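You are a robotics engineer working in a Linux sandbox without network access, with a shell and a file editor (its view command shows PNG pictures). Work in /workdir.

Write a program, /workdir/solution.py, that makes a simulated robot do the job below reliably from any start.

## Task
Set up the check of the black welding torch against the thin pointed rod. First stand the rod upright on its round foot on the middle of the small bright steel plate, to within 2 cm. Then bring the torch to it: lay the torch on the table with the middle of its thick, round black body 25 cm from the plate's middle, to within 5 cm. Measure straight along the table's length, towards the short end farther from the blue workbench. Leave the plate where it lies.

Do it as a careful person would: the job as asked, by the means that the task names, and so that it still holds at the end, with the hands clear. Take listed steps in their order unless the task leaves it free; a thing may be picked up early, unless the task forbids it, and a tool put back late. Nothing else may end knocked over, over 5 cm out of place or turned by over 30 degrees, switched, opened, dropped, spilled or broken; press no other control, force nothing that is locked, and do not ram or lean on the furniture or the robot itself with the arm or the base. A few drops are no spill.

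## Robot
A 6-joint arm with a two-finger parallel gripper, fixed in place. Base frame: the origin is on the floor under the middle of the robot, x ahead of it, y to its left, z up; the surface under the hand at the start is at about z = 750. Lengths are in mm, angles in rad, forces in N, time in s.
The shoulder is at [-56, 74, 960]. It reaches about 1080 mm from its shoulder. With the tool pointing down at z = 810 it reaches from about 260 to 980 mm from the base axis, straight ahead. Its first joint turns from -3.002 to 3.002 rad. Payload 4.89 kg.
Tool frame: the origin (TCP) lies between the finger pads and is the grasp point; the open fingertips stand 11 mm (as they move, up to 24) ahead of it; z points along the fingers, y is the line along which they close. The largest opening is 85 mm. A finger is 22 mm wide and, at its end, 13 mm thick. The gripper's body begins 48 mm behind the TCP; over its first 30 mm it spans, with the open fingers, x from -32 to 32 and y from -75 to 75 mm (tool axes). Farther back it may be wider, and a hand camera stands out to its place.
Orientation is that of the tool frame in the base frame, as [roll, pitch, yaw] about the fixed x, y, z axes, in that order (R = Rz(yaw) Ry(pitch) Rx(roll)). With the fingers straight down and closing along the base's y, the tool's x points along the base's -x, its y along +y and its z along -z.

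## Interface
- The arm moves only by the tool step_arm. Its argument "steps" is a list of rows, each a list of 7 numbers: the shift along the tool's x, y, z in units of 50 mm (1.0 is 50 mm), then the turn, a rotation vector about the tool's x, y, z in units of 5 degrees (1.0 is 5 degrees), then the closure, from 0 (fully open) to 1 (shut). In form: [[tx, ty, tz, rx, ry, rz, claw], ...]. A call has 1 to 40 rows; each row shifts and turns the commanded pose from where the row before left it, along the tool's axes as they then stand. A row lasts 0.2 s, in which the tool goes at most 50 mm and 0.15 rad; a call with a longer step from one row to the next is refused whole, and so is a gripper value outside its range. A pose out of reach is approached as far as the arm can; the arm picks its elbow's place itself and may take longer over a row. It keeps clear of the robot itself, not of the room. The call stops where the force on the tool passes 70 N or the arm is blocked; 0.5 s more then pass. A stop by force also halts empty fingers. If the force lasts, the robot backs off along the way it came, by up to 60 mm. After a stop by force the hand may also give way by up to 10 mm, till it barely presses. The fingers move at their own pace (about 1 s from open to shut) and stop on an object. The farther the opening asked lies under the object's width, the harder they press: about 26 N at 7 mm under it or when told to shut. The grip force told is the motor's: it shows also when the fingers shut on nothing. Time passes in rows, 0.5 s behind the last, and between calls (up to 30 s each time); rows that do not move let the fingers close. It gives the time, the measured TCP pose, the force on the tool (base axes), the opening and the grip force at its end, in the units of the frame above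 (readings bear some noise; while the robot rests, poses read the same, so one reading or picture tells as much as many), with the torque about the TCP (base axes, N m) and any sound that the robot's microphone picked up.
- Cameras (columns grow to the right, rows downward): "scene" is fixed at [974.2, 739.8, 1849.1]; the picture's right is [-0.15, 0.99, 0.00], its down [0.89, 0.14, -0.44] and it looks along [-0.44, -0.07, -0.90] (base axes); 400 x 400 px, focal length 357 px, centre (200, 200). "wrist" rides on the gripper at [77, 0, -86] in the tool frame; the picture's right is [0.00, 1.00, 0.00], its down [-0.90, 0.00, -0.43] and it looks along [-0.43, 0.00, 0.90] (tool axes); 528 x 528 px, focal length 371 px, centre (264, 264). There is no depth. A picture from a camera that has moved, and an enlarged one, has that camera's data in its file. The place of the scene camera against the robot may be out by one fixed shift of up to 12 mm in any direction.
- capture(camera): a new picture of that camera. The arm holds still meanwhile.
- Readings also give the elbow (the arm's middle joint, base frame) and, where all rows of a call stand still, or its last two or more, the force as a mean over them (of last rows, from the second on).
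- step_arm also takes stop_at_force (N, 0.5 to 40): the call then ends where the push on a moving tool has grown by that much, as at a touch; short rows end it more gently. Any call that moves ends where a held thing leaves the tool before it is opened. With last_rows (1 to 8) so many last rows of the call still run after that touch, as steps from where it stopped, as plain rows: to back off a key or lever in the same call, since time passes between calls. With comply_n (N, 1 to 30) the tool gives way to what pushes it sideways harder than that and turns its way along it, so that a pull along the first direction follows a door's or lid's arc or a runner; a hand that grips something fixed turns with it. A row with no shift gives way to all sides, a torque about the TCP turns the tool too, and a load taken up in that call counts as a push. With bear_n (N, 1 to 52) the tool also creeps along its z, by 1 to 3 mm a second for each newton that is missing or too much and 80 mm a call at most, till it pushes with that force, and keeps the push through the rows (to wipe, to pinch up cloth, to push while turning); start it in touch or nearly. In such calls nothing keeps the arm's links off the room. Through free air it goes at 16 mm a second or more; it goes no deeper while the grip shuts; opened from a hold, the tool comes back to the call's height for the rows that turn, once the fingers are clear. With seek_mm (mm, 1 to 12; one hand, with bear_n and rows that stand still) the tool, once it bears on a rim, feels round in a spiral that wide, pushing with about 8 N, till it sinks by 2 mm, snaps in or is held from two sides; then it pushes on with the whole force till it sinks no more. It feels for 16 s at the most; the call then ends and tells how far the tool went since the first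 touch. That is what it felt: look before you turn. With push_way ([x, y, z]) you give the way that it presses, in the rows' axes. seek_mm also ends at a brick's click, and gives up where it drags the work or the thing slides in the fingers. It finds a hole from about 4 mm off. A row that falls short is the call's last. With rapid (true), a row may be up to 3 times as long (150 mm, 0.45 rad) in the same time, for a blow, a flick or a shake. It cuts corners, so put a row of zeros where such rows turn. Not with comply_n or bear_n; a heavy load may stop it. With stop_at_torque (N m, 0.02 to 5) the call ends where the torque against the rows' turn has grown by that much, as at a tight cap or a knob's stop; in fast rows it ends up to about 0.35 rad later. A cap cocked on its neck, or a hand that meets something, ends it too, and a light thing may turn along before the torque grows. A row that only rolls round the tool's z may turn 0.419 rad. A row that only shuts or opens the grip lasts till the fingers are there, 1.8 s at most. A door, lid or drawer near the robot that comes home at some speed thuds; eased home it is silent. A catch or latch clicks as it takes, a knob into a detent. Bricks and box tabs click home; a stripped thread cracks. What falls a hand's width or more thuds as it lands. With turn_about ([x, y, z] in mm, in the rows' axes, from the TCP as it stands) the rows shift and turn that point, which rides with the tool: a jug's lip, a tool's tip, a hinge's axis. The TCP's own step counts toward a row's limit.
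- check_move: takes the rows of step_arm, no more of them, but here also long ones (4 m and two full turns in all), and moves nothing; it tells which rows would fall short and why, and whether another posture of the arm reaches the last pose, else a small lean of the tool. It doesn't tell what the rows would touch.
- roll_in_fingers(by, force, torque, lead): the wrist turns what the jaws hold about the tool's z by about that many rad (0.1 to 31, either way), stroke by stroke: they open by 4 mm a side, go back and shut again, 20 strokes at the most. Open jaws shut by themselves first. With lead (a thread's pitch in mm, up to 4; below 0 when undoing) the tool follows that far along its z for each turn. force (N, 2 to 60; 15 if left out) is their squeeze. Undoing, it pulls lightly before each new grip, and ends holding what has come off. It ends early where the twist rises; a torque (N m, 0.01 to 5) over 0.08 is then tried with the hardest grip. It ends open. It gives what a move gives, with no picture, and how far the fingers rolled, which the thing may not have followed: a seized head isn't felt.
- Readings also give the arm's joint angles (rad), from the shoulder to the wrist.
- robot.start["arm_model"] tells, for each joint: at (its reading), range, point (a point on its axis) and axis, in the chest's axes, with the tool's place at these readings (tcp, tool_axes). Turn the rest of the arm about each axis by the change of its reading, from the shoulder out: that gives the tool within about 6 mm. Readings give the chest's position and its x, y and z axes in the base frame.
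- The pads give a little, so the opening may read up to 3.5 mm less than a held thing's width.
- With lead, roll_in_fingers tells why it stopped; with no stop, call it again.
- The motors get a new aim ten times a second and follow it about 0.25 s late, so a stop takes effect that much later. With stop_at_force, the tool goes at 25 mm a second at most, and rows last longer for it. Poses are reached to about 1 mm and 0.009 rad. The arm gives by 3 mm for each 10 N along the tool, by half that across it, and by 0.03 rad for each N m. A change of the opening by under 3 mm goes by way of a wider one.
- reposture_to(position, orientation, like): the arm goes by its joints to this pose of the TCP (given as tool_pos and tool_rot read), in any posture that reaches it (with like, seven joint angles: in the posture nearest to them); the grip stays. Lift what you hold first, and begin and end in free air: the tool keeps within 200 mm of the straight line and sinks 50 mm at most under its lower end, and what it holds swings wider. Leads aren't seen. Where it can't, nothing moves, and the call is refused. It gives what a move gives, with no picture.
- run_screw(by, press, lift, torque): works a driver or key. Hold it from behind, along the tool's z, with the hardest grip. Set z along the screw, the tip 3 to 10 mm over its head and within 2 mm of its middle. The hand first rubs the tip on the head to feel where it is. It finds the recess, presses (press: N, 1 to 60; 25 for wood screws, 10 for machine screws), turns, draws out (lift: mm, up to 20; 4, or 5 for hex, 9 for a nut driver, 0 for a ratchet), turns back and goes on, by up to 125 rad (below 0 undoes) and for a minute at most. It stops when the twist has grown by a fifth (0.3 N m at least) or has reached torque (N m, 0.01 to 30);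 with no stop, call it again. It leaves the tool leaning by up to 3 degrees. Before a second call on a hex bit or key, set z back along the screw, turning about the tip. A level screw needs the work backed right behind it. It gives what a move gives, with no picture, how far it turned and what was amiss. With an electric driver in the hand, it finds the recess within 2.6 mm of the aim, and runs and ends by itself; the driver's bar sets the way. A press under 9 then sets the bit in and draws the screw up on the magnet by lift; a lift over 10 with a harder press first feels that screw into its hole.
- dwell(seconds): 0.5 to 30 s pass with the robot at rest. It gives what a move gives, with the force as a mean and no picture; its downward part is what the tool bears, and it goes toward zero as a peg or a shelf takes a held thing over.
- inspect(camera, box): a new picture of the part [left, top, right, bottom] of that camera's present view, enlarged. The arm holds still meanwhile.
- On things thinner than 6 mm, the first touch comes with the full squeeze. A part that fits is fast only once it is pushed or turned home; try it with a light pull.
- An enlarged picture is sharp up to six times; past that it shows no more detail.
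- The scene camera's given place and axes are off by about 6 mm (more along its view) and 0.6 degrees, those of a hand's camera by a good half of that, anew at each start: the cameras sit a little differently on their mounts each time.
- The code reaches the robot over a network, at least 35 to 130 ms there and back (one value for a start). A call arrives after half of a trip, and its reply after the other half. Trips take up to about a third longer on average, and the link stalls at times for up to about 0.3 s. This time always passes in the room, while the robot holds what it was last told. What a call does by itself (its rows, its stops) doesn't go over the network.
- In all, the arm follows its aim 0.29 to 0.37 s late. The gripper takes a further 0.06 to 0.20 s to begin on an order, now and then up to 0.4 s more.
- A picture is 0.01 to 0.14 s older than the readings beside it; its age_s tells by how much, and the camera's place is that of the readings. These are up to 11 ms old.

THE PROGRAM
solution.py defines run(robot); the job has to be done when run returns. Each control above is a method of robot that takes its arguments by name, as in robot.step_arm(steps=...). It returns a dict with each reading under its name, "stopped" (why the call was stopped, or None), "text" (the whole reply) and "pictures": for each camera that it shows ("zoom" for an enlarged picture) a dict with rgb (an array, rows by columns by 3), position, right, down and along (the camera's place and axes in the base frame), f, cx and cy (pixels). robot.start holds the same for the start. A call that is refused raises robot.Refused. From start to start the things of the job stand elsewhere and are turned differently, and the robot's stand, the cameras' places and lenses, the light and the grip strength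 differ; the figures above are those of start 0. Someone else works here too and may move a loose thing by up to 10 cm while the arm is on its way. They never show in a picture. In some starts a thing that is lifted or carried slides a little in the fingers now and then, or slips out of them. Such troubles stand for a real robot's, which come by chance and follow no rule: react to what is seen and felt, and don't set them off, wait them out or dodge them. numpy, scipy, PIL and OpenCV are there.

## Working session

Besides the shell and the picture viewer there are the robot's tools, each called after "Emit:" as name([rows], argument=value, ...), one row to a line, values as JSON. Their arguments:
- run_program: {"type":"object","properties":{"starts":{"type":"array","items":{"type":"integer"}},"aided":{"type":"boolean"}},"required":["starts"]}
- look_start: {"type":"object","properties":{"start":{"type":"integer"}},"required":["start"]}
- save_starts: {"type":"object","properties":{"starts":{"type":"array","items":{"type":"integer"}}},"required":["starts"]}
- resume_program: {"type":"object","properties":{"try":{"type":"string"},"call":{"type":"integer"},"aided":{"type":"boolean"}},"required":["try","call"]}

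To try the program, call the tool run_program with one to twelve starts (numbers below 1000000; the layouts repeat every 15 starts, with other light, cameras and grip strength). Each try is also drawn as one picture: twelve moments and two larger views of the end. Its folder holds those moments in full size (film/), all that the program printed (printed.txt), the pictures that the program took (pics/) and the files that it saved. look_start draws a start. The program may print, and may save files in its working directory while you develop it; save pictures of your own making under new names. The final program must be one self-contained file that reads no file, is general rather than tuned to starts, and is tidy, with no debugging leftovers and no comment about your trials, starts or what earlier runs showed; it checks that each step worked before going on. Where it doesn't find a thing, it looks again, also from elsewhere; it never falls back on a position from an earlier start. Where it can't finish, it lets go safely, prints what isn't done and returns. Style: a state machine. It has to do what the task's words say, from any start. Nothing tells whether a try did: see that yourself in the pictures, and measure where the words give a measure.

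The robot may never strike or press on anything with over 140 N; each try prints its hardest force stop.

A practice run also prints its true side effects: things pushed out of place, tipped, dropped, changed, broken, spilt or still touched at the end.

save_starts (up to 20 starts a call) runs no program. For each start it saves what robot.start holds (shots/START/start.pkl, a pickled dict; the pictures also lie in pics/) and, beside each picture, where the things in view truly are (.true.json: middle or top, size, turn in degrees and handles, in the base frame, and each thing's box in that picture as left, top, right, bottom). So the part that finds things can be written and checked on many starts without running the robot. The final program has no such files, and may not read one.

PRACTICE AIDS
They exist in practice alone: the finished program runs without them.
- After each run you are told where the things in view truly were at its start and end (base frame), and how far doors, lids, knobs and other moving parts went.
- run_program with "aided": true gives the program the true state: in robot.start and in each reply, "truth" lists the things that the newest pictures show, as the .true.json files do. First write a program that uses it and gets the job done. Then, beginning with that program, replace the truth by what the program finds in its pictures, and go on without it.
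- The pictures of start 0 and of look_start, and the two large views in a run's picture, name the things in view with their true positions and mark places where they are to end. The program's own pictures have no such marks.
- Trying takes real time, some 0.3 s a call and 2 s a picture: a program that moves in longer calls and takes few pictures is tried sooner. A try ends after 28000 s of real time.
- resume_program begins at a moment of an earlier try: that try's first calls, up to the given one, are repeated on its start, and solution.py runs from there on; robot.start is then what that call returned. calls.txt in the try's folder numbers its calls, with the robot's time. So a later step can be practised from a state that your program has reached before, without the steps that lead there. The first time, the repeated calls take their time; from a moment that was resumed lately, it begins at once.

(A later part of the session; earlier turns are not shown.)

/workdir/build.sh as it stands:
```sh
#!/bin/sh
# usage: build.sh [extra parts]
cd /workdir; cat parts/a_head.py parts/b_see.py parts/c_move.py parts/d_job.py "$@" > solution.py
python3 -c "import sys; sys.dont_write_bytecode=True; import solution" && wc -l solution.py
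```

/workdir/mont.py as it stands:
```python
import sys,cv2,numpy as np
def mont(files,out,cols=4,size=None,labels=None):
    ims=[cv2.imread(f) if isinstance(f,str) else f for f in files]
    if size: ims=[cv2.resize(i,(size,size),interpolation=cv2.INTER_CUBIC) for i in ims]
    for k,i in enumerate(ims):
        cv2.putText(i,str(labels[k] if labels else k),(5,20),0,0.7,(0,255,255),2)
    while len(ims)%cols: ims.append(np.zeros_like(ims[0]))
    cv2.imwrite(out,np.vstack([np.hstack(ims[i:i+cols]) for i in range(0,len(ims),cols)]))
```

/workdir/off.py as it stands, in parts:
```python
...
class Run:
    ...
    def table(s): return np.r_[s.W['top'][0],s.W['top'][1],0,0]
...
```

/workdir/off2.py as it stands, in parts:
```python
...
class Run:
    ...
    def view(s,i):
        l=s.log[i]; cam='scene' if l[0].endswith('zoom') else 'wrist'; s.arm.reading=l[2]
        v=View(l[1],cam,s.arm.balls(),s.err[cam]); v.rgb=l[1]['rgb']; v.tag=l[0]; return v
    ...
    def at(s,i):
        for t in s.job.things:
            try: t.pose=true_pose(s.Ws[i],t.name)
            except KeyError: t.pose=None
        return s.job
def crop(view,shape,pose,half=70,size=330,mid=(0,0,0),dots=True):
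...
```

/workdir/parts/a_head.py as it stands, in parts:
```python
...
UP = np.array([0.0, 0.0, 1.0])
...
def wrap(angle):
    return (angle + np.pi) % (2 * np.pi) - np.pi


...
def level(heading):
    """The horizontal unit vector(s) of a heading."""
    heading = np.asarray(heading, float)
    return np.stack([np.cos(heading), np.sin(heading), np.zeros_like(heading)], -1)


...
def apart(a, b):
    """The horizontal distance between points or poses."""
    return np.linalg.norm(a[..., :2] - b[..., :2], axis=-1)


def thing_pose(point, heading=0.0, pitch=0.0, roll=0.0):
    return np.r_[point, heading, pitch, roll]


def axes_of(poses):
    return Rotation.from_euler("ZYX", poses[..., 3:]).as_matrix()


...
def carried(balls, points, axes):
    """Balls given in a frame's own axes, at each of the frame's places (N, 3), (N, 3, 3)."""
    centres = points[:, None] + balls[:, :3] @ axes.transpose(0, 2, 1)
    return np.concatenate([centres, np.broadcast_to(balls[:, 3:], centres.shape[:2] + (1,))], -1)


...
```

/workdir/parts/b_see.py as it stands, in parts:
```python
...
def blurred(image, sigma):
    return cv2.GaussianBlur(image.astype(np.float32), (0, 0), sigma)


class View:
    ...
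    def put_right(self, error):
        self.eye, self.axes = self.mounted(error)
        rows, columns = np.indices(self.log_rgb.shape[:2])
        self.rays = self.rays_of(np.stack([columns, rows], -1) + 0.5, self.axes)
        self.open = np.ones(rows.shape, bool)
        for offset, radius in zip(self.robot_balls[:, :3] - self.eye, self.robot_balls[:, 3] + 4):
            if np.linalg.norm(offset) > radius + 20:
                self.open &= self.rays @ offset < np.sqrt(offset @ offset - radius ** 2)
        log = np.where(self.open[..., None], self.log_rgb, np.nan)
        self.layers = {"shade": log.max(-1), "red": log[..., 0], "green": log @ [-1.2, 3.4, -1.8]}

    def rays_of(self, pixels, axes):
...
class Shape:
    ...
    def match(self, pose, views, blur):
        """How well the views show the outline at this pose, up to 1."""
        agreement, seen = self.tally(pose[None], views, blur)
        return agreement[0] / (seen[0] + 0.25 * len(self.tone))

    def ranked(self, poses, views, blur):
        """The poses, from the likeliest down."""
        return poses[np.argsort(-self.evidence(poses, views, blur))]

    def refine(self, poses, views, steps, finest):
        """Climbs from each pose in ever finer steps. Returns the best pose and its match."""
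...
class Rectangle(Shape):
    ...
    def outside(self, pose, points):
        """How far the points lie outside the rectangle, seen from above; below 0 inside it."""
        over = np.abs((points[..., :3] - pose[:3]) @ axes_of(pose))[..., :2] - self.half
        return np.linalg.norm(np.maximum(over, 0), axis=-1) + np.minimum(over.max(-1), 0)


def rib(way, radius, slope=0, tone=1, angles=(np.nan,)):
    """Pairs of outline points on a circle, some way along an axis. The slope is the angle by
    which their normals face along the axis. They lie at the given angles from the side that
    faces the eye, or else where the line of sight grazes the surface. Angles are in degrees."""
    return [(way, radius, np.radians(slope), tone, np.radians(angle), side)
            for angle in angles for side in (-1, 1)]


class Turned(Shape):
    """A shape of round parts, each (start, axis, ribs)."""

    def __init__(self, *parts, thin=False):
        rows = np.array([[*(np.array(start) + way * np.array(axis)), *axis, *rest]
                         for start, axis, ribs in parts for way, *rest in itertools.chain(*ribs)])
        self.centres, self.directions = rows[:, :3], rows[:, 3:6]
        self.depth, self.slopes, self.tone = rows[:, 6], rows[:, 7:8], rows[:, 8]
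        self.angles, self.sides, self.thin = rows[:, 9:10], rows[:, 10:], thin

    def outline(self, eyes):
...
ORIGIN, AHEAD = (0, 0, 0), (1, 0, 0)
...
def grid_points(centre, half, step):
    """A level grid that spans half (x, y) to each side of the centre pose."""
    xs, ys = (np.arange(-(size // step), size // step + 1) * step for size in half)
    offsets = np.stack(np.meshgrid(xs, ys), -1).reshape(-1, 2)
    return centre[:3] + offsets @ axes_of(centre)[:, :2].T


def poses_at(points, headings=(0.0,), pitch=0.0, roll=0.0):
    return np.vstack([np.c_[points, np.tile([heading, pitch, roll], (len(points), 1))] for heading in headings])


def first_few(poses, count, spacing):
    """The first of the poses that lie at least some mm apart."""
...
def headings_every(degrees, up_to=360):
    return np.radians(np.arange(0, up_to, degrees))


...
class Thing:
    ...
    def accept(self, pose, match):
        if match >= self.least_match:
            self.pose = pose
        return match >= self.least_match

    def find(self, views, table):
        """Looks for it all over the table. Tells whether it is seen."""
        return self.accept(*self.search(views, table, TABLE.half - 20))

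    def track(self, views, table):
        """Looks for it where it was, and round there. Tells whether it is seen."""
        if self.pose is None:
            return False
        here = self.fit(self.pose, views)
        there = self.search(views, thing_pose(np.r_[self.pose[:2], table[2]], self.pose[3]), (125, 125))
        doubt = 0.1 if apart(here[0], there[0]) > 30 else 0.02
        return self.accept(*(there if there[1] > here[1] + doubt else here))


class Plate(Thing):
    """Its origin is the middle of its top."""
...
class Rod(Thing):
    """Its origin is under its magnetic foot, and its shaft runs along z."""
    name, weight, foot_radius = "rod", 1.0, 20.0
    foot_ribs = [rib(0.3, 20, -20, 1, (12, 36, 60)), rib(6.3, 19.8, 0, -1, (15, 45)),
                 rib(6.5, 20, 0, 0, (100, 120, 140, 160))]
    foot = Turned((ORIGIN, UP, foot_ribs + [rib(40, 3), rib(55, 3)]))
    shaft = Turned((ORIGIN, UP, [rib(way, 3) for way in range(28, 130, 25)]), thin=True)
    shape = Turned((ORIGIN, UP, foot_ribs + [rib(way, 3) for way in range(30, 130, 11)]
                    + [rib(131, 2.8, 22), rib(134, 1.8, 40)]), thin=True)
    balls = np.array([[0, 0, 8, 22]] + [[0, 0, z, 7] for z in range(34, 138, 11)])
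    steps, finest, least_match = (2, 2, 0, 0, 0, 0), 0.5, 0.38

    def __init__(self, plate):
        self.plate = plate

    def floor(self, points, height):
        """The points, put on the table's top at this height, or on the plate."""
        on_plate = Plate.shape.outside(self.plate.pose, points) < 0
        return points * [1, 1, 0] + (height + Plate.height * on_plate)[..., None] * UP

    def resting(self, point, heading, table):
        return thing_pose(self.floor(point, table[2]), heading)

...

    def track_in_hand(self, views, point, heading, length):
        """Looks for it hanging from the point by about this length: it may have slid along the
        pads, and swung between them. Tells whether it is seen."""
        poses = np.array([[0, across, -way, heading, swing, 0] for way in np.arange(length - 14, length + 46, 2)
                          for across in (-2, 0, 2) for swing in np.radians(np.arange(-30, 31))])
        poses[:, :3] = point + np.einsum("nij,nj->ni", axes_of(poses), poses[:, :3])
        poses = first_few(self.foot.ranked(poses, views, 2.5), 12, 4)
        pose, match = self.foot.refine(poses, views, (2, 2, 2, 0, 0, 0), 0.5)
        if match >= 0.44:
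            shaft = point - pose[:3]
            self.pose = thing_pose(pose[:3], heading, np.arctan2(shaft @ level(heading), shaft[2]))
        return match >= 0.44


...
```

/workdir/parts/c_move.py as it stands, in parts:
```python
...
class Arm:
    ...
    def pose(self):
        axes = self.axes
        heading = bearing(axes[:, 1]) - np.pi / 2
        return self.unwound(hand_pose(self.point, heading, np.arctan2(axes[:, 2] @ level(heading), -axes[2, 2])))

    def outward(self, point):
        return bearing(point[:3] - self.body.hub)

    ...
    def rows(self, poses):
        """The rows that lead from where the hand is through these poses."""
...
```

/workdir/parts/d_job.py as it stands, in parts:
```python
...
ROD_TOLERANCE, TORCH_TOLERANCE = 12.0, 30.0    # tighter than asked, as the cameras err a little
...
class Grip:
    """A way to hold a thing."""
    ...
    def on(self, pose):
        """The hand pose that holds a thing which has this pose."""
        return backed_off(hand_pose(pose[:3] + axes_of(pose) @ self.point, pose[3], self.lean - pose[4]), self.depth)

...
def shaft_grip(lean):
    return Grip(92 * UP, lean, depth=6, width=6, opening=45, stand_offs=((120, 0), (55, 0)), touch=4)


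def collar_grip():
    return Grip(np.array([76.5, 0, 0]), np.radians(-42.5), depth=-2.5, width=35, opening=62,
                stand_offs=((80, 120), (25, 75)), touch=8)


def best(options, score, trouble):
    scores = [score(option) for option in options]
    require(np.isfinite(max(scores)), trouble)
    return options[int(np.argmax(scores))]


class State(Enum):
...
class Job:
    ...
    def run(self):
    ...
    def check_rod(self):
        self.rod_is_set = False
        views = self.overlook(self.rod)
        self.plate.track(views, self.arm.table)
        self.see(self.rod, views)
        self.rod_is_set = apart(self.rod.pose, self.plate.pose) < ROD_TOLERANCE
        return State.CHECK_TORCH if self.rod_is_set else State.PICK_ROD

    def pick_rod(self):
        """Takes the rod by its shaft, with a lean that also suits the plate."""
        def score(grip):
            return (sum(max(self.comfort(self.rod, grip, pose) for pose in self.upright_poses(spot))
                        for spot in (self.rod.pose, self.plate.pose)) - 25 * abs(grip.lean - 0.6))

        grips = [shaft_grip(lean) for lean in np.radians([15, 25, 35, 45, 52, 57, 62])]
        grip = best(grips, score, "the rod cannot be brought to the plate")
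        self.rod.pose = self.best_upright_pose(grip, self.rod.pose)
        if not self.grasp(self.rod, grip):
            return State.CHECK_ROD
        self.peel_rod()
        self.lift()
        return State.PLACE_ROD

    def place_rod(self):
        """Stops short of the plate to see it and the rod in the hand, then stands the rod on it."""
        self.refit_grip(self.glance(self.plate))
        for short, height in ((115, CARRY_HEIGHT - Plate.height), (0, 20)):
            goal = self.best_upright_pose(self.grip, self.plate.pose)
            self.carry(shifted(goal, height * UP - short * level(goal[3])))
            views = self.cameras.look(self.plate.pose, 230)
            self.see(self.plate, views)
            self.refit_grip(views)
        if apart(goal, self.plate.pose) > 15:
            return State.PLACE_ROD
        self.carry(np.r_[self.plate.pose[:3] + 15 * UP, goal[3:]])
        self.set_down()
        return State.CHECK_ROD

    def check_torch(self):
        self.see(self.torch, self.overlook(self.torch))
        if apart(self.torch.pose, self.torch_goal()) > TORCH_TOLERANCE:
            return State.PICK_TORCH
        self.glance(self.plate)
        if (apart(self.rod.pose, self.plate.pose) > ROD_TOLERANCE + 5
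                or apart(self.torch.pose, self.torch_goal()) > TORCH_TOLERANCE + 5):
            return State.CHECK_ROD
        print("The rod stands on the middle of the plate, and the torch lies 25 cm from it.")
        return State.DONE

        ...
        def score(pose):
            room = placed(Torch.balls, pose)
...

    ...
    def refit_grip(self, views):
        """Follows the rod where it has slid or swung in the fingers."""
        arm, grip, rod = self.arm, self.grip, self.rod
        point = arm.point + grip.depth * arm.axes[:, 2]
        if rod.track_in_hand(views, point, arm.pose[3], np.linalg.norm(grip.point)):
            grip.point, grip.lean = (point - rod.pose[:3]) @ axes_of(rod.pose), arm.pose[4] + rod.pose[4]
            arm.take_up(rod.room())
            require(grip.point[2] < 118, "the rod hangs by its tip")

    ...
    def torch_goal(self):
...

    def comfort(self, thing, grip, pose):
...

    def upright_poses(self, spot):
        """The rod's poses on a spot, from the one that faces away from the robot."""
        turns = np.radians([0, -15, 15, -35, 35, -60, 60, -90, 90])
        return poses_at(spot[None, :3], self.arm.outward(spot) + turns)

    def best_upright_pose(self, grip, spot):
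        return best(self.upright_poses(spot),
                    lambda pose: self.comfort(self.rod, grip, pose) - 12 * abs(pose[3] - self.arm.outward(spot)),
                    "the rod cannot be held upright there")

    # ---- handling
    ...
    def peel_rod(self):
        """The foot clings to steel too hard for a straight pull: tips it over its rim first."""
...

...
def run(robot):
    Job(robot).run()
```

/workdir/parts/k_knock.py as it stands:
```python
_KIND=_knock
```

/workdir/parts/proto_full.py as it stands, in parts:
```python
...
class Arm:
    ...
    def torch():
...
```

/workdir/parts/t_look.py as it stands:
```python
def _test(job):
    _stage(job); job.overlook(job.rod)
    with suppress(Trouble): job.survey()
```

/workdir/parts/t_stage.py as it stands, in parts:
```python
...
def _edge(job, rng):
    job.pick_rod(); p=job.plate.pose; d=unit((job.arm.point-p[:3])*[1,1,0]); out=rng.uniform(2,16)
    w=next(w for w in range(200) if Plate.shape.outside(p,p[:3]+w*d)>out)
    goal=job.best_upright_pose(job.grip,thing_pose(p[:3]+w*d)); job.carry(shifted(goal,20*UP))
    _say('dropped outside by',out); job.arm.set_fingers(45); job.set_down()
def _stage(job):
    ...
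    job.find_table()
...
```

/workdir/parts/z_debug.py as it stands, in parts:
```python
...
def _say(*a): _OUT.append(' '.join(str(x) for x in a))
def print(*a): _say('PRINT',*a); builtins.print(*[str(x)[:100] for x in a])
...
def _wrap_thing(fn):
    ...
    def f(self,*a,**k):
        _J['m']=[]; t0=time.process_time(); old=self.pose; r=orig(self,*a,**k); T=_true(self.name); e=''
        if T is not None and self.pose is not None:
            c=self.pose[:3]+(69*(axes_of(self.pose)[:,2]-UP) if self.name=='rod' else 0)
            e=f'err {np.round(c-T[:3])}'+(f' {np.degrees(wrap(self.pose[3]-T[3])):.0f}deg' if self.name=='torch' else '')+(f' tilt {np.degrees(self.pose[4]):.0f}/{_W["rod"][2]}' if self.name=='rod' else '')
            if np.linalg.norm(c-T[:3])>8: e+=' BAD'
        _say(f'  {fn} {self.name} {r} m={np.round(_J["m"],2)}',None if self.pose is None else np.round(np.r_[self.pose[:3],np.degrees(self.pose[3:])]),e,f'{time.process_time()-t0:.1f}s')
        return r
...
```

```bash
cd /workdir && grep -E 'dropped|truth|find rod| table' runs/025_*/out.txt | cut -c6-150; ./build.sh parts/z_debug.py parts/t_stage.py parts/k_knock.py parts/t_look.py
```

```text
025_start42/out.txt:  table [585.   291.   750.     1.57   0.     0.  ] 0.33 (array([600., 300., 750.]), np.float64(-1.5707963267948966), 0)
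025_start42/out.txt:  table [599.   302.   748.89   1.57   0.     0.  ] 0.62 (array([600., 300., 750.]), np.float64(-1.5707963267948966), 0)
025_start42/out.txt:  find rod True m=[0.65] [531.  17. 749.  90.   0.   0.] err [-2.  1. -1.] tilt 0/0 10.2s
025_start42/out.txt:dropped outside by 15.82812854267432
025_start42/out.txt:      truth: rod [729. 356. 821.]->[739. 355. 821.] yaw 0.0 tilt 16
025_start42/out.txt:  table [600.   299.   749.88   1.57   0.     0.  ] 0.65 (array([600., 300., 750.]), np.float64(-1.5707963267948966), 0)
025_start42/out.txt:  find rod False m=[0.13] [736. 375. 749.  29.   0.   0.] err [-3. 20. -3.] tilt 0/16 BAD 6.8s
025_start43/out.txt:  table [253.   667.   750.     2.36   0.     0.  ] 0.49 (array([247., 672., 750.]), np.float64(-0.7853981633974483), 0)
025_start43/out.txt:  table [246.   675.   749.65   2.36   0.     0.  ] 0.62 (array([247., 672., 750.]), np.float64(-0.7853981633974483), 0)
025_start43/out.txt:  find rod True m=[0.67] [299. 695. 750. 135.   0.   0.] err [-2.  1. -0.] tilt 0/0 9.7s
025_start43/out.txt:dropped outside by 4.600697242855066
025_start43/out.txt:      truth: rod [248. 766. 826.]->[252. 754. 821.] yaw -144.0 tilt 15
025_start43/out.txt:  table [245.   673.   749.36   2.36   0.     0.  ] 0.65 (array([247., 672., 750.]), np.float64(-0.7853981633974483), 0)
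025_start43/out.txt:  find rod False m=[0.21] [239. 786. 750.  77.   0.   0.] err [-13.  32.  -2.] tilt 0/15 BAD 7.3s
025_start44/out.txt:  table [289.   626.   750.     2.37   0.     0.  ] 0.4 (array([283., 636., 750.]), np.float64(-0.7853981633974483), 0)
025_start44/out.txt:  table [280.   638.   748.96   2.35   0.     0.  ] 0.65 (array([283., 636., 750.]), np.float64(-0.7853981633974483), 0)
025_start44/out.txt:  find rod True m=[0.68] [334. 607. 749. 135.   0.   0.] err [-2.  1. -1.] tilt 0/0 9.7s
025_start44/out.txt:dropped outside by 4.531035392960045
025_start44/out.txt:      truth: rod [220. 902. 827.]->[228. 885. 821.] yaw 153.0 tilt 17
025_start44/out.txt:  table [281.   639.   749.57   2.36   0.     0.  ] 0.65 (array([283., 636., 750.]), np.float64(-0.7853981633974483), 0)
025_start44/out.txt:  find rod False m=[0.17] [211. 911. 749.  81.   0.   0.] err [-17.  26.  -3.] tilt 0/17 BAD 7.3s
025_start45/out.txt:  table [301.   715.   750.     2.36   0.     0.  ] 0.49 (array([283., 707., 750.]), np.float64(-0.7853981633974483), 0)
025_start45/out.txt:  table [279.   707.   750.02   2.36   0.     0.  ] 0.65 (array([283., 707., 750.]), np.float64(-0.7853981633974483), 0)
025_start45/out.txt:  find rod True m=[0.65] [387. 682. 750. 135.   0.   0.] err [-3. -1.  0.] tilt 0/0 9.5s
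025_start45/out.txt:dropped outside by 11.1985061243081
025_start45/out.txt:      truth: rod [256. 919. 823.]->[247. 927. 819.] yaw -118.0 tilt 0
025_start45/out.txt:  table [280.   706.   750.53   2.36   0.     0.  ] 0.65 (array([283., 707., 750.]), np.float64(-0.7853981633974483), 0)
025_start45/out.txt:  find rod True m=[0.69] [245. 925. 751. 135.   0.   0.] err [-2. -2.  1.] tilt 0/0 7.1s
1212 solution.py
```

Emit:
run_program(starts=[46,47,48,49], aided=true)

```text
start 46: the program ran to its end; ended at 87 s after 57 calls; force stops 0; side effects: rod tipped; picture: runs/026_start46/film.png
truly, at the start (base frame, mm): thin pointed rod middle [667.0, 295.0, 819.0], turned -29.0 degrees; bright test plate middle [535.0, 610.0, 755.0], turned -90.0 degrees; welding torch middle [869.0, -114.0, 789.0], turned -19.0 degrees; welding table top top [650.0, 250.0, 750.0], turned -90.0 degrees; tube offcut middle [332.0, 100.0, 800.0], turned -90.0 degrees
truly, at the end (base frame, mm): thin pointed rod middle [609.0, 216.0, 762.0], turned -37.0 degrees; bright test plate middle [535.0, 610.0, 755.0], turned -90.0 degrees; welding torch middle [869.0, -114.0, 789.0], turned -19.0 degrees; welding table top top [650.0, 250.0, 750.0], turned -90.0 degrees
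4 states; 1 BAD; cpu 76

start 47: the program ran to its end; ended at 90 s after 57 calls; force stops 0; side effects: rod tipped; picture: runs/026_start47/film.png
truly, at the start (base frame, mm): thin pointed rod middle [259.0, 653.0, 819.0], turned 29.0 degrees; bright test plate middle [120.0, 773.0, 755.0], turned -45.0 degrees; welding torch middle [695.0, 534.0, 789.0], turned 26.0 degrees; welding table top top [283.0, 636.0, 750.0], turned -45.0 degrees; tube offcut middle [176.0, 361.0, 800.0], turned -45.0 degrees; gas nozzle middle [553.0, 612.0, 761.0], turned 26.0 degrees
truly, at the end (base frame, mm): thin pointed rod middle [331.0, 590.0, 759.0], turned 46.0 degrees; bright test plate middle [120.0, 773.0, 755.0], turned -45.0 degrees; welding torch middle [695.0, 534.0, 789.0], turned 26.0 degrees; welding table top top [283.0, 636.0, 750.0], turned -45.0 degrees
4 states; 1 BAD; cpu 76

start 48: the program ran to its end; ended at 88 s after 57 calls; force stops 1, the hardest at 70 N; side effects: none; picture: runs/026_start48/film.png
truly, at the start (base frame, mm): thin pointed rod middle [358.0, 625.0, 819.0], turned 21.0 degrees; bright test plate middle [160.0, 1049.0, 755.0], turned -45.0 degrees; welding torch middle [695.0, 534.0, 789.0], turned 26.0 degrees; welding table top top [283.0, 636.0, 750.0], turned -45.0 degrees; tube offcut middle [133.0, 404.0, 800.0], turned -45.0 degrees
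truly, at the end (base frame, mm): thin pointed rod middle [358.0, 637.0, 819.0], turned 16.0 degrees; bright test plate middle [160.0, 1049.0, 755.0], turned -45.0 degrees; welding torch middle [695.0, 534.0, 789.0], turned 26.0 degrees; welding table top top [283.0, 636.0, 750.0], turned -45.0 degrees
4 states; 0 BAD; cpu 77

start 49: the program ran to its end; ended at 95 s after 57 calls; force stops 0; side effects: rod tipped; picture: runs/026_start49/film.png
truly, at the start (base frame, mm): thin pointed rod middle [498.0, 136.0, 819.0], turned -131.0 degrees; bright test plate middle [746.0, 511.0, 755.0], turned -90.0 degrees; welding torch middle [819.0, -164.0, 789.0], turned -19.0 degrees; welding table top top [600.0, 200.0, 750.0], turned -90.0 degrees
truly, at the end (base frame, mm): thin pointed rod middle [558.0, 57.0, 761.0], turned -143.0 degrees; bright test plate middle [746.0, 511.0, 755.0], turned -90.0 degrees; welding torch middle [819.0, -164.0, 789.0], turned -19.0 degrees; welding table top top [600.0, 200.0, 750.0], turned -90.0 degrees
4 states; 1 BAD; cpu 78
```

```bash
cd /workdir && cat > t_ask.py <<'E'
from off2 import *
import re
RUNS=['025_start42','025_start43','025_start44','025_start45','023_start39','023_start40','026_start46','026_start47','026_start48','026_start49']
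def last_pose(d):
    m=re.findall(r'find rod \w+ m=\[[\d.]+\] \[([^\]]*)\]',open(d+'/out.txt').read())[-1]
    p=np.array(m.split(),float); p[3:]=np.radians(p[3:]); return p
shaft_ribs=[rib(way, 3) for way in range(30, 130, 11)]+ [rib(131, 2.8, 22), rib(134, 1.8, 40)]
def mk(ribs,layer):
    s=Turned((ORIGIN,UP,ribs),thin=True); s.layer=layer; return s
def matt(v,k=3):
    sh=v.layers['shade']; v.layers['matt']=np.where(v.open,cv2.morphologyEx(v.log_rgb.max(-1),cv2.MORPH_OPEN,np.ones((k,k),np.uint8)),np.nan)
if __name__=='__main__':
  ims=[];lab=[]
  for r in RUNS:
    d='runs/'+r; R=Run(d); n=len(R.tags); vs=[R.view(i) for i in range(n-10,n)]; ov=[R.view(i) for i in (n-12,n-11)]
    for v in vs+ov: matt(v)
    j=R.at(n-1); c=R.Ws[-1]['rod']; last=last_pose(d); last[2]=R.z
    pts=grid_points(thing_pose(last[:3]),(80,80),4)
    t0=time.time()
    shaft=mk([rib(way, 3) for way in range(28, 130, 25)],'matt')
    ly=mk([rib(0, 20, -90, 1, (20, 160)), rib(6.5, 20, 90, 1, (20, 160)), rib(3, 20)]+shaft_ribs,'matt')
    P=poses_at(pts+18*UP,headings_every(5),np.radians(97.5))
    P=shaft.ranked(P,vs,4.5)[:3000]; P=first_few(ly.ranked(P,vs,4),12,5)
    p,m=ly.refine(P,vs,(2,2,2,0.025,0.025,0),0.5); t1=time.time()
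    e=np.abs(Plate.shape.outside(j.plate.pose,pts)-10)<14
    if e.any():
        Q=np.vstack([poses_at(pts[e]+6*UP,headings_every(10),np.radians(a)) for a in (15,19,24)])
        Q=Rod.shaft.ranked(Q,vs,4.5)[:3000]; Q=first_few(Rod.shape.ranked(Q,vs,3),12,3)
        q,mq=Rod.shape.refine(Q,vs,(2,2,2,0.08,0.025,0),0.5)
    else: q,mq=p,0
    mid=lambda p:p[:3]+68.5*axes_of(p)[:,2]
    print(r,'tilt',c[2],'| lying m %.2f'%m,(mid(p)-c[0]).round(),np.degrees(p[3:5]).round(),'ov %.2f'%ly.refine(p,ov,(2,2,2,0.025,0.025,0),0.5)[1],'| lean m %.2f'%mq,(mid(q)-c[0]).round(),np.degrees(q[3:5]).round(),'ov %.2f'%Rod.shape.refine(q,ov,(2,2,2,0.08,0.025,0),0.5)[1],'%.0f %.0fs'%(t1-t0,time.time()-t1),flush=True)
    b,s=(p,ly) if m>mq else (q,Rod.shape)
    for v in (ov[0],ov[1]): ims.append(crop(v,s,b,half=90,size=380,mid=(0,0,60))); lab.append(r)
  mont(ims,'v/a.png',cols=5,size=380,labels=lab)
E
python3 t_ask.py
```

```text
025_start42 tilt 16 | lying m 0.36 [ -9. 103. -61.] [89. 94.] ov 0.32 | lean m 0.51 [-2.  2. -2.] [269.  15.] ov 0.60 19 9s
025_start43 tilt 15 | lying m 0.40 [-56.  22. -64.] [135.  93.] ov 0.40 | lean m 0.69 [-2.  1. -0.] [318.  14.] ov 0.66 14 9s
025_start44 tilt 17 | lying m 0.52 [-70.  49. -66.] [133.  95.] ov 0.44 | lean m 0.66 [-2.  1.  1.] [318.  16.] ov 0.66 12 7s
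025_start45 tilt 0 | lying m 0.56 [-85.  66. -64.] [133.  96.] ov 0.47 | lean m 0.39 [ -6. -17.   3.] [261.  14.] ov 0.36 15 6s
023_start39 tilt 98 | lying m 0.30 [-1.  3.  1.] [233.  96.] ov 0.39 | lean m 0.00 [-1.  3.  1.] [233.  96.] ov 0.36 14 0s
023_start40 tilt 95 | lying m 0.38 [ 3. -5. -8.] [181.  97.] ov 0.43 | lean m 0.00 [ 3. -5. -8.] [181.  97.] ov 0.40 16 0s
026_start46 tilt 98 | lying m 0.34 [-2.  2. -3.] [234. 100.] ov 0.29 | lean m 0.00 [-2.  2. -3.] [234. 100.] ov 0.24 13 0s
026_start47 tilt 95 | lying m 0.27 [-201.  101.  -11.] [135. 100.] ov 0.21 | lean m 0.15 [-147.  115.   65.] [267.  20.] ov -0.01 13 4s
026_start48 tilt 0 | lying m 0.15 [-38. -11. -64.] [195. 102.] ov 0.07 | lean m 0.00 [-38. -11. -64.] [195. 102.] ov 0.07 11 0s
026_start49 tilt 98 | lying m 0.30 [-1. -3. -2.] [310.  93.] ov 0.34 | lean m 0.00 [-1. -3. -2.] [310.  93.] ov 0.19 11 0s
```

View /workdir/v/a.png

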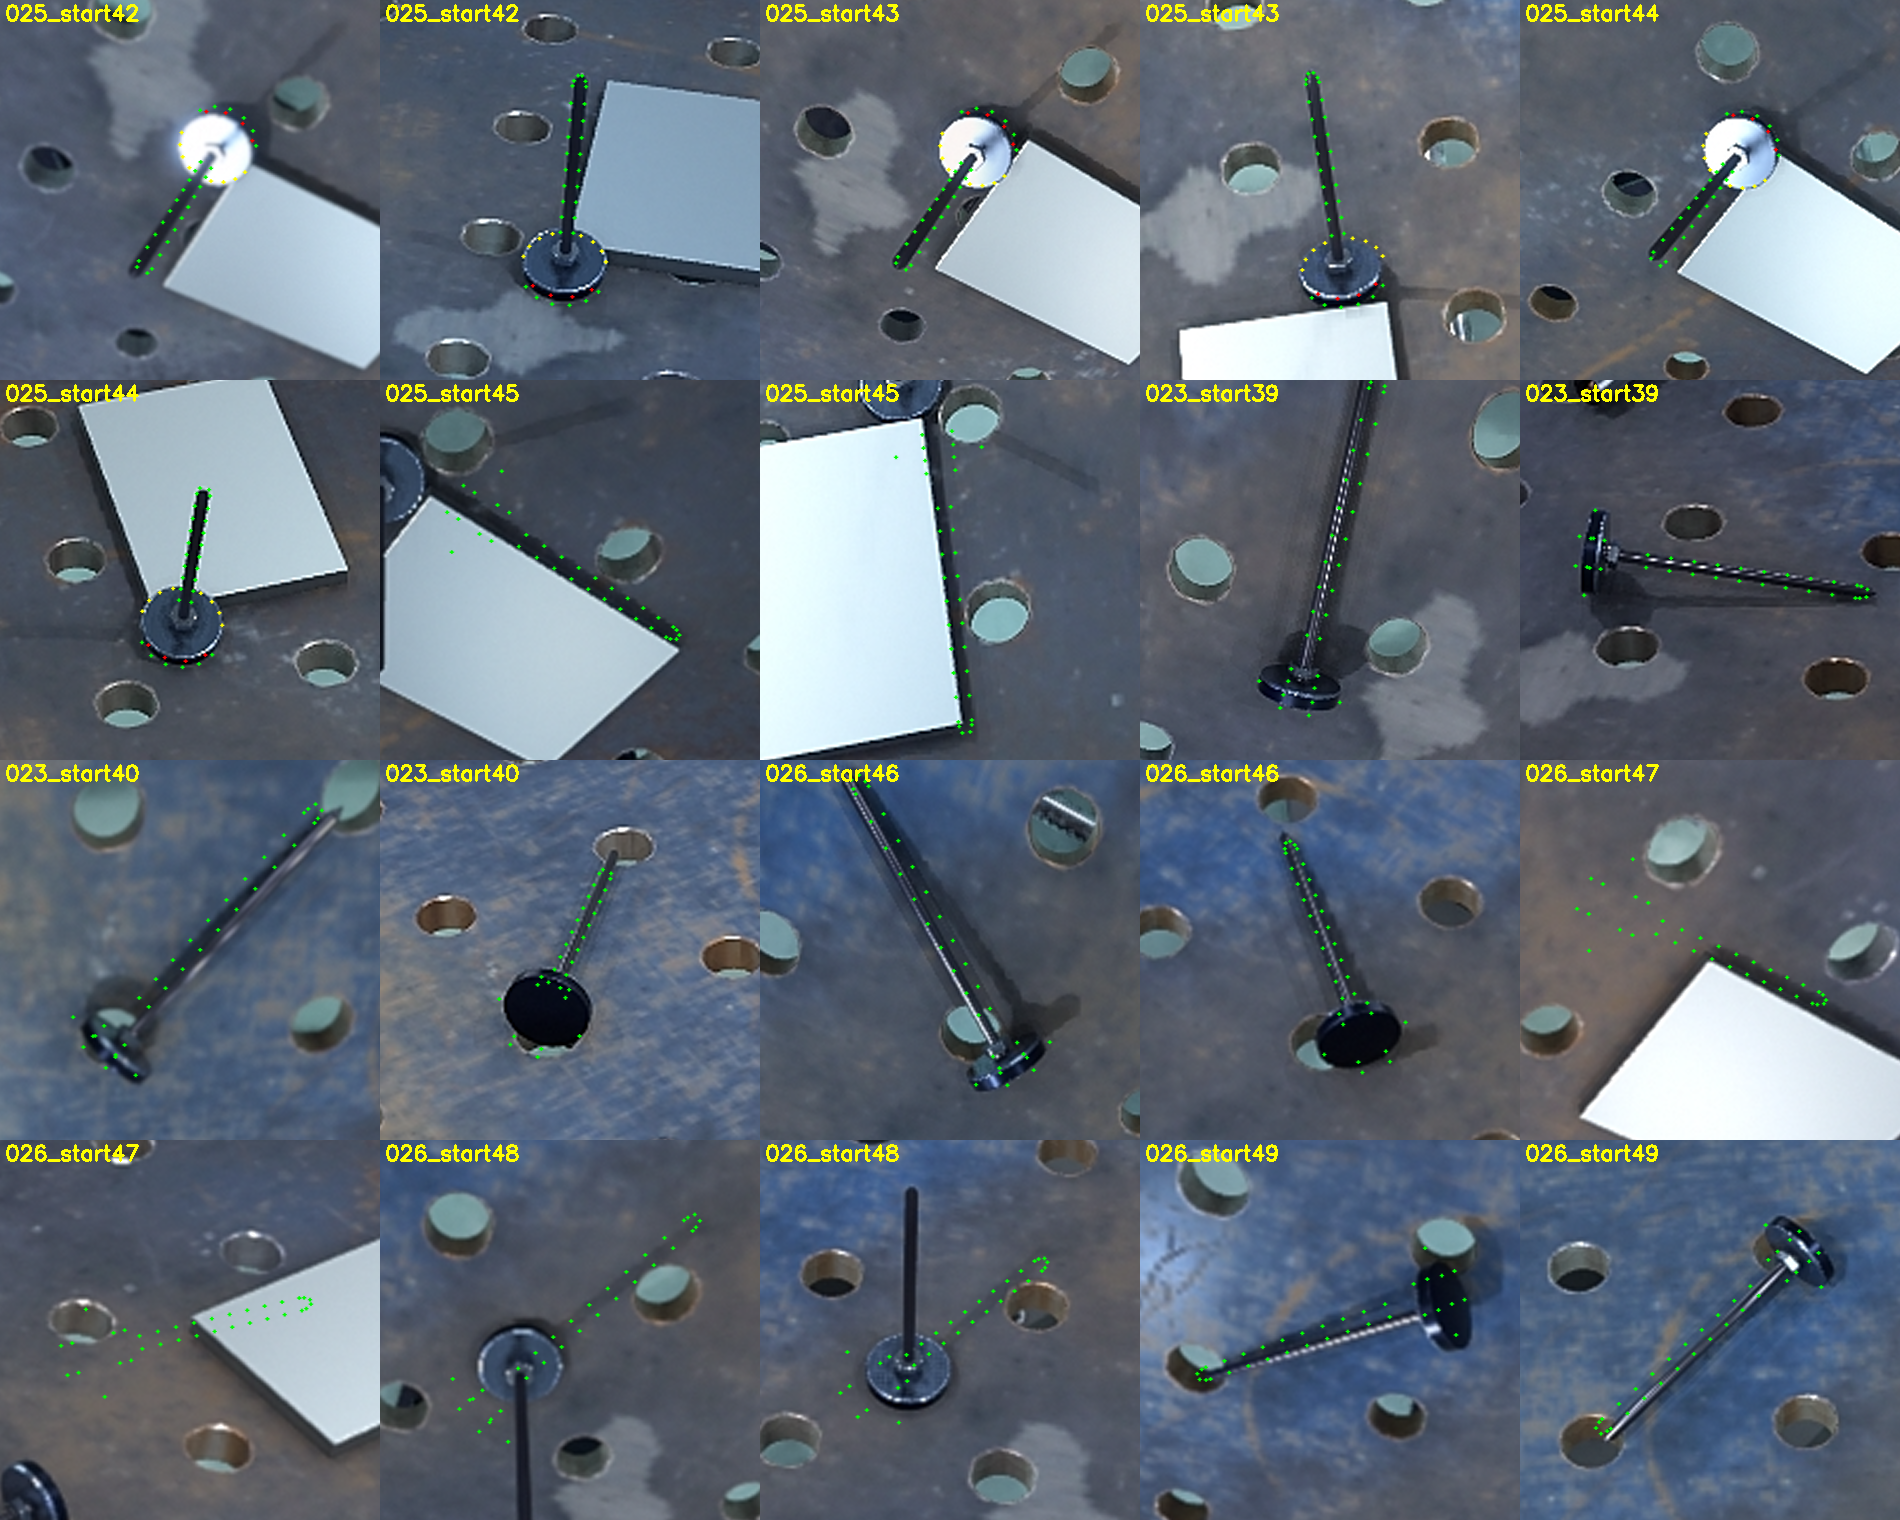

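```bash
cd /workdir && cat > t_ask2.py <<'E'
from t_ask import *
print(np.array(Run('runs/025_start42').start['arm_model']['range']).T)
def layers(v):
    g=v.log_rgb.max(-1); k=np.ones((3,3),np.uint8)
    nan=lambda a:np.where(v.open,a,np.nan)
    v.layers['busy']=nan(-np.log(blurred(np.abs(g-blurred(g,1.5)),1.0)+0.03))
    v.layers['busy2']=nan(-np.log(blurred(np.abs(blurred(g,.6)-blurred(g,2.5)),1.5)+0.03))
    v.layers['erode']=nan(cv2.erode(g,k))
    matt(v)
D=[]
for r in RUNS:
    d='runs/'+r; R=Run(d); n=len(R.tags); vs=[R.view(i) for i in range(n-10,n)]; ov=[R.view(i) for i in (n-12,n-11)]
    for v in vs+ov: layers(v)
    j=R.at(n-1); last=last_pose(d); last[2]=R.z
    D.append((r,vs,ov,j.plate.pose,R.Ws[-1]['rod'],last))
mid=lambda p:p[...,:3]+68.5*axes_of(p)[...,2]
def go(layer,rad,soft):
    out=[]
    for r,vs,ov,plate,c,last in D:
        if r in('025_start42','025_start43'): continue
        shaft=mk([rib(way, rad) for way in range(28, 130, 25)],layer); shaft.softness=soft
        ly=mk([rib(0, 20, -90, 1, (20, 160)), rib(6.5, 20, 90, 1, (20, 160)), rib(3, 20)]+[rib(way, rad) for way in range(20, 135, 11)],layer); ly.softness=soft
        pts=grid_points(thing_pose(last[:3]),(70,70),5)
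        P=poses_at(pts+17*UP,headings_every(6),np.radians(96.5))
        P=P[np.abs(Plate.shape.outside(plate,mid(P)))>15]
        P=shaft.ranked(P,vs,5)[:3000]; P=first_few(ly.ranked(P,vs,5),12,5)
        p,m=ly.refine(P,vs,(3,3,2,0.03,0.02,0),1.5)
        out.append(f'{r[-2:]}:{m:.2f}/{ly.match(p,ov,4.5):.2f}'+(str((mid(p)-c[0]).round().astype(int)) if c[2]>60 else '(neg)'))
    print(layer,rad,soft,' '.join(out),flush=True)
go('busy',3,0.5); go('busy2',4,0.5); go('erode',4,0.3); go('matt',3,0.3)
E
python3 t_ask2.py
```

```text
[[-2.97 -1.66  0.    0.03 -1.15 -2.97 -3.05]
 [ 2.97  1.95  0.    2.86  4.76  2.97  3.05]]
busy 3 0.5 44:0.25/-0.23(neg) 45:0.13/-0.06(neg) 39:0.73/0.64[-2 -1 -1] 40:0.46/0.34[-1 -4 -6] 46:0.57/0.61[-2 -1 -2] 47:0.41/0.46[ 1  0 -2] 48:0.14/-0.04(neg) 49:0.68/0.68[ 0  2 -3]
busy2 4 0.5 44:0.17/-0.06(neg) 45:0.23/0.00(neg) 39:0.59/0.60[-2  2  0] 40:0.43/0.46[-1 -4 -5] 46:0.51/0.51[-3  0 -1] 47:0.36/0.16[-2  0 -6] 48:0.13/0.05(neg) 49:0.60/0.60[ 0  0 -6]
erode 4 0.3 44:0.23/-0.17(neg) 45:0.17/-0.04(neg) 39:0.43/0.41[ 1  4 -1] 40:0.47/0.49[ 2 -4 -5] 46:0.41/0.39[-3  2 -2] 47:0.27/0.37[-4 -4 -6] 48:0.20/0.01(neg) 49:0.46/0.37[ -2   0 -10]
matt 3 0.3 44:0.24/-0.02(neg) 45:0.18/-0.02(neg) 39:0.32/0.24[-10  -7   0] 40:0.41/0.38[ 2 -5 -7] 46:0.35/0.16[-1  3 -4] 47:0.22/0.13[-4 -9  6] 48:0.18/-0.00(neg) 49:0.31/0.17[-2 -2 -2]
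```

```bash
cd /workdir && cp -r parts parts_v1 && python3 - <<'E'
p='parts/b_see.py'; s=open(p).read()
def rep(a,b):
    global s
    assert s.count(a)==1,(s.count(a),a)
    s=s.replace(a,b)
rep('''        log = np.where(self.open[..., None], self.log_rgb, np.nan)
        self.layers = {"shade": log.max(-1), "red": log[..., 0], "green": log @ [-1.2, 3.4, -1.8]}
''','''        shade = self.log_rgb.max(-1)
        layers = {"shade": shade, "red": self.log_rgb[..., 0], "green": self.log_rgb @ [-1.2, 3.4, -1.8],
                  "calm": -0.6 * np.log(blurred(np.abs(shade - blurred(shade, 1.5)), 1) + 0.03)}
        self.layers = {name: np.where(self.open, layer, np.nan) for name, layer in layers.items()}
''')
rep('''    def __init__(self, *parts, thin=False):
''','''    def __init__(self, *parts, thin=False, layer="shade"):
''')
rep('''        self.angles, self.sides, self.thin = rows[:, 9:10], rows[:, 10:], thin
''','''        self.angles, self.sides, self.thin, self.layer = rows[:, 9:10], rows[:, 10:], thin, layer
''')
rep('''    balls = np.array([[0, 0, 8, 22]] + [[0, 0, z, 7] for z in range(34, 138, 11)])
    steps, finest, least_match = (2, 2, 0, 0, 0, 0), 0.5, 0.38

    def __init__(self, plate):
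        self.plate = plate
''','''    # Where it lies, it glints.
    lying_shaft = Turned((ORIGIN, UP, [rib(way, 3) for way in range(28, 130, 25)]), thin=True, layer="calm")
    lying_shape = Turned((ORIGIN, UP, [rib(0, 20, -90, 1, (20, 160)), rib(3, 20), rib(6.5, 20, 90, 1, (20, 160))]
                          + [rib(way, 3) for way in range(20, 135, 11)]), thin=True, layer="calm")
    balls = np.array([[0, 0, 8, 22]] + [[0, 0, z, 7] for z in range(34, 138, 11)])
    least_match = 0.38

    def __init__(self, plate):
        self.plate = plate

    @staticmethod
    def stands(pose):
        return axes_of(pose)[2, 2] > 0.999

    @staticmethod
    def lies(pose):
        return axes_of(pose)[2, 2] < 0.5

    def fit(self, poses, views):
        first = np.atleast_2d(poses)[0]
        if self.lies(first):
            return self.lying_shape.refine(poses, views, (3, 3, 0, 0, 0, 0.03), 1.5)
        tilt = 0 if self.stands(first) else 0.025
        return self.shape.refine(poses, views, (2, 2, 0, 0, tilt, tilt), 0.5)
''')
rep('''    def track_in_hand(self''','''    def find(self, views, table):
        return super().find(views, table) or (self.pose is not None and self.find_askew(views, table))

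    def find_askew(self, views, table):
        """Looks for it round its last place, leaning on the plate's edge or lying. Tells whether it is seen."""
        points = self.floor(grid_points(self.pose[:3].tolist() + [0, 0, 0], (95, 95), 4.5), table[2])
        leaning = self.shaft.ranked(poses_at(points + 6 * UP, headings_every(12), np.radians(16)), views, 4.5)
        lying = poses_at(points + 17 * UP, headings_every(6), np.radians(96.5))
        off_edge = Plate.shape.outside(self.plate.pose, carried(self.balls[1::3], lying[:, :3], axes_of(lying)))
        lying = self.lying_shaft.ranked(lying[np.abs(off_edge).mean(1) > 15], views, 5)    # the edge glints too
        fits = [self.fit(first_few(shape.ranked(poses[:3000], views, 4), 12, 4), views)
                for shape, poses in ((self.shape, leaning), (self.lying_shape, lying))]
        return self.accept(*max(fits, key=lambda fit: fit[1]))

    def track_in_hand(self''')
s=s.replace("grid_points(self.pose[:3].tolist() + [0, 0, 0], (95, 95), 4.5)","grid_points(thing_pose(self.pose[:3]), (95, 95), 4.5)")
open(p,'w').write(s)

p='parts/d_job.py'; s=open(p).read()
rep('''def collar_grip():''','''def fingertip_grip(lean):
    """For the rod where it lies: near its foot, where the shaft is highest."""
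    return Grip(38 * UP, lean, depth=21, width=6, opening=30, stand_offs=((120, 0), (55, 0)), touch=4)


def collar_grip():''')
rep('''        self.rod_is_set = apart(self.rod.pose, self.plate.pose) < ROD_TOLERANCE
''','''        self.rod_is_set = self.rod_is_within(ROD_TOLERANCE)
''')
rep('''        def score(grip):
            return (sum(max(self.comfort(self.rod, grip, pose) for pose in self.upright_poses(spot))
                        for spot in (self.rod.pose, self.plate.pose)) - 25 * abs(grip.lean - 0.6))

        grips = [shaft_grip(lean) for lean in np.radians([15, 25, 35, 45, 52, 57, 62])]
        grip = best(grips, score, "the rod cannot be brought to the plate")
        self.rod.pose = self.best_upright_pose(grip, self.rod.pose)
        if not self.grasp(self.rod, grip):
            return State.CHECK_ROD
        self.peel_rod()
''','''        def score(grip):
            return (sum(max(self.rod_comfort(grip, pose) for pose in self.rod_poses(spot))
                        for spot in (self.rod.pose, self.plate.pose)) - 25 * abs(abs(grip.lean) - 0.6))

        if Rod.lies(self.rod.pose):
            grips = [fingertip_grip(lean) for lean in np.radians([50, 56, 62, -50, -56, -62])]
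        else:
            grips = [shaft_grip(lean) for lean in np.radians([15, 25, 35, 45, 52, 57, 62])]
        grip = best(grips, score, "the rod cannot be brought to the plate")
        self.rod.pose = self.best_rod_pose(grip, self.rod.pose)
        if not self.grasp(self.rod, grip):
            return State.CHECK_ROD
        if Rod.stands(self.rod.pose):
            self.peel_rod()
''')
rep('''            goal = self.best_upright_pose(self.grip, self.plate.pose)''','''            goal = self.best_rod_pose(self.grip, self.plate.pose)''')
rep('''        if (apart(self.rod.pose, self.plate.pose) > ROD_TOLERANCE + 5
                or apart(self.torch.pose, self.torch_goal()) > TORCH_TOLERANCE + 5):
''','''        if not self.rod_is_within(ROD_TOLERANCE + 5) or apart(self.torch.pose, self.torch_goal()) > TORCH_TOLERANCE + 5:
''')
rep('''        if rod.track_in_hand(views, point, arm.pose[3], np.linalg.norm(grip.point)):
''','''        hangs = abs(grip.lean - arm.pose[4]) < 0.5
        if hangs and rod.track_in_hand(views, point, arm.pose[3], np.linalg.norm(grip.point)):
''')
rep('''    def upright_poses(self, spot):
        """The rod's poses on a spot, from the one that faces away from the robot."""
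        turns = np.radians([0, -15, 15, -35, 35, -60, 60, -90, 90])
        return poses_at(spot[None, :3], self.arm.outward(spot) + turns)

    def best_upright_pose(self, grip, spot):
        return best(self.upright_poses(spot),
                    lambda pose: self.comfort(self.rod, grip, pose) - 12 * abs(pose[3] - self.arm.outward(spot)),
                    "the rod cannot be held upright there")
''','''    def rod_is_within(self, tolerance):
        return Rod.stands(self.rod.pose) and apart(self.rod.pose, self.plate.pose) < tolerance

    def rod_poses(self, spot):
        """The rod at this pose, as told from each heading that leaves its shaft in line with the jaws."""
        shaft, headings = axes_of(spot)[:, 2], self.arm.outward(spot) + headings_every(15)
        poses = poses_at(spot[None, :3], headings)
        poses[:, 4] = np.arctan2(level(headings) @ shaft, shaft[2])
        poses[:, 5] = np.arcsin(level(headings - np.pi / 2) @ shaft)
        return poses[np.abs(poses[:, 5]) < (0.14 if Rod.lies(spot) else 0.22)]

    def rod_comfort(self, grip, pose):
        return self.comfort(self.rod, grip, pose) - 12 * abs(wrap(pose[3] - self.arm.outward(pose)))

    def best_rod_pose(self, grip, spot):
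        return best(self.rod_poses(spot), lambda pose: self.rod_comfort(grip, pose), "the rod cannot be held there")
''')
open(p,'w').write(s)
p='parts/t_stage.py'; s=open(p).read(); s=s.replace('best_upright_pose','best_rod_pose'); open(p,'w').write(s)
p='parts/z_debug.py'; s=open(p).read(); s=s.replace("{np.degrees(self.pose[4]):.0f}/","{np.degrees(np.arccos(axes_of(self.pose)[2,2])):.0f}/"); open(p,'w').write(s)
E
cat > t_ask3.py <<'E'
from t_ask import *
for r in RUNS:
    d='runs/'+r; R=Run(d); n=len(R.tags); vs=[R.view(i) for i in range(n-10,n)]; ov=[R.view(i) for i in (n-12,n-11)]
    j=R.at(n-1); c=R.Ws[-1]['rod']; j.rod.pose=last_pose(d); tb=R.table.copy(); tb[2]=R.z; j.arm.table=tb
    ms=[]; acc=j.rod.accept; j.rod.accept=lambda p,m:(ms.append(round(m,2)),acc(p,m))[1]
    t0=time.time(); ok=j.rod.find_askew(vs,tb); t1=time.time(); mid=lambda p:p[:3]+68.5*axes_of(p)[:,2]
    e1=(mid(j.rod.pose)-c[0]).round(); ok2=j.rod.track(ov,tb); e2=(mid(j.rod.pose)-c[0]).round()
    plan=[]
    def grasp(th,g): plan.append((np.degrees(g.lean).round(),np.degrees(wrap(th.pose[3]-j.arm.outward(th.pose))).round(),np.degrees(th.pose[4:]).round(),g.on(th.pose)[2].round(1),np.degrees(wrap(j.best_rod_pose(g,j.plate.pose)[3]-j.arm.outward(j.plate.pose))).round())); return False
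    j.grasp=grasp; t2=time.time()
    try: j.pick_rod()
    except Trouble as e: plan.append(e)
    print(r,c[2],ok,e1,ok2,e2,[float(m) for m in ms],*plan[0] if isinstance(plan[0],tuple) else plan,'%.0fs %.1fs'%(t1-t0,time.time()-t2),flush=True)
E
python3 t_ask3.py
```

```text
025_start42 16 True [-3.  1.  1.] True [-2.  0.  1.] [0.49, 0.6] 35.0 15.0 [-11.  11.] 848.6 0.0 20s 1.2s
025_start43 15 True [-3.  1.  1.] True [-1.  1.  0.] [0.67, 0.62] 35.0 15.0 [-11.  11.] 848.3 0.0 19s 1.1s
025_start44 17 True [-3.  2.  0.] True [-2.  1. -0.] [0.65, 0.66] 45.0 15.0 [-13.  11.] 846.5 0.0 21s 1.0s
025_start45 0 False [-2. -2.  0.] True [-1. -2.  0.] [0.29, 0.63] 57.0 0.0 [0. 0.] 846.3 0.0 20s 1.4s
023_start39 98 True [-0.  0. -3.] True [-1. -2. -3.] [0.73, 0.64] -56.0 -15.0 [-97.   3.] 778.6 -150.0 21s 0.6s
023_start40 95 True [ 7. -3. -1.] True [ 4. -2. -1.] [0.42, 0.44] -62.0 -45.0 [-97.   3.] 779.1 90.0 22s 0.7s
026_start46 98 True [-0.  1. -3.] True [-1. -1. -3.] [0.5, 0.58] -62.0 30.0 [-97.  -1.] 779.6 90.0 23s 0.9s
026_start47 95 False [-73.  63.  60.] False [-73.  63.  60.] [0.37, -0.02] 35.0 0.0 [0. 0.] 846.9 0.0 23s 1.6s
026_start48 0 False [-1. -2. -0.] True [-0. -2. -0.] [0.29, 0.69] 57.0 15.0 [0. 0.] 845.3 0.0 24s 1.6s
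026_start49 98 True [ 0.  1. -2.] True [-0.  2. -2.] [0.64, 0.63] 50.0 -60.0 [97.  4.] 776.6 0.0 23s 0.8s
```

```bash
cd /workdir && python3 - <<'E'
p='parts/d_job.py'; s=open(p).read()
s=s.replace("poses[np.abs(poses[:, 5]) < (0.14 if Rod.lies(spot) else 0.22)]","poses[np.abs(poses[:, 5]) < 0.22]")
s=s.replace("""        return self.comfort(self.rod, grip, pose) - 12 * abs(wrap(pose[3] - self.arm.outward(pose)))
""","""        turn = wrap(pose[3] - self.arm.outward(pose))
        return self.comfort(self.rod, grip, pose) - 12 * abs(turn) - 150 * abs(pose[5])
""")
open(p,'w').write(s)
E
cat > parts/t_go.py <<'E'
def _test(job):
    _stage(job); _say('STAGED'); job.run()
E
./build.sh parts/z_debug.py parts/t_stage.py parts/k_knock.py parts/t_go.py
```

```text
1263 solution.py
```

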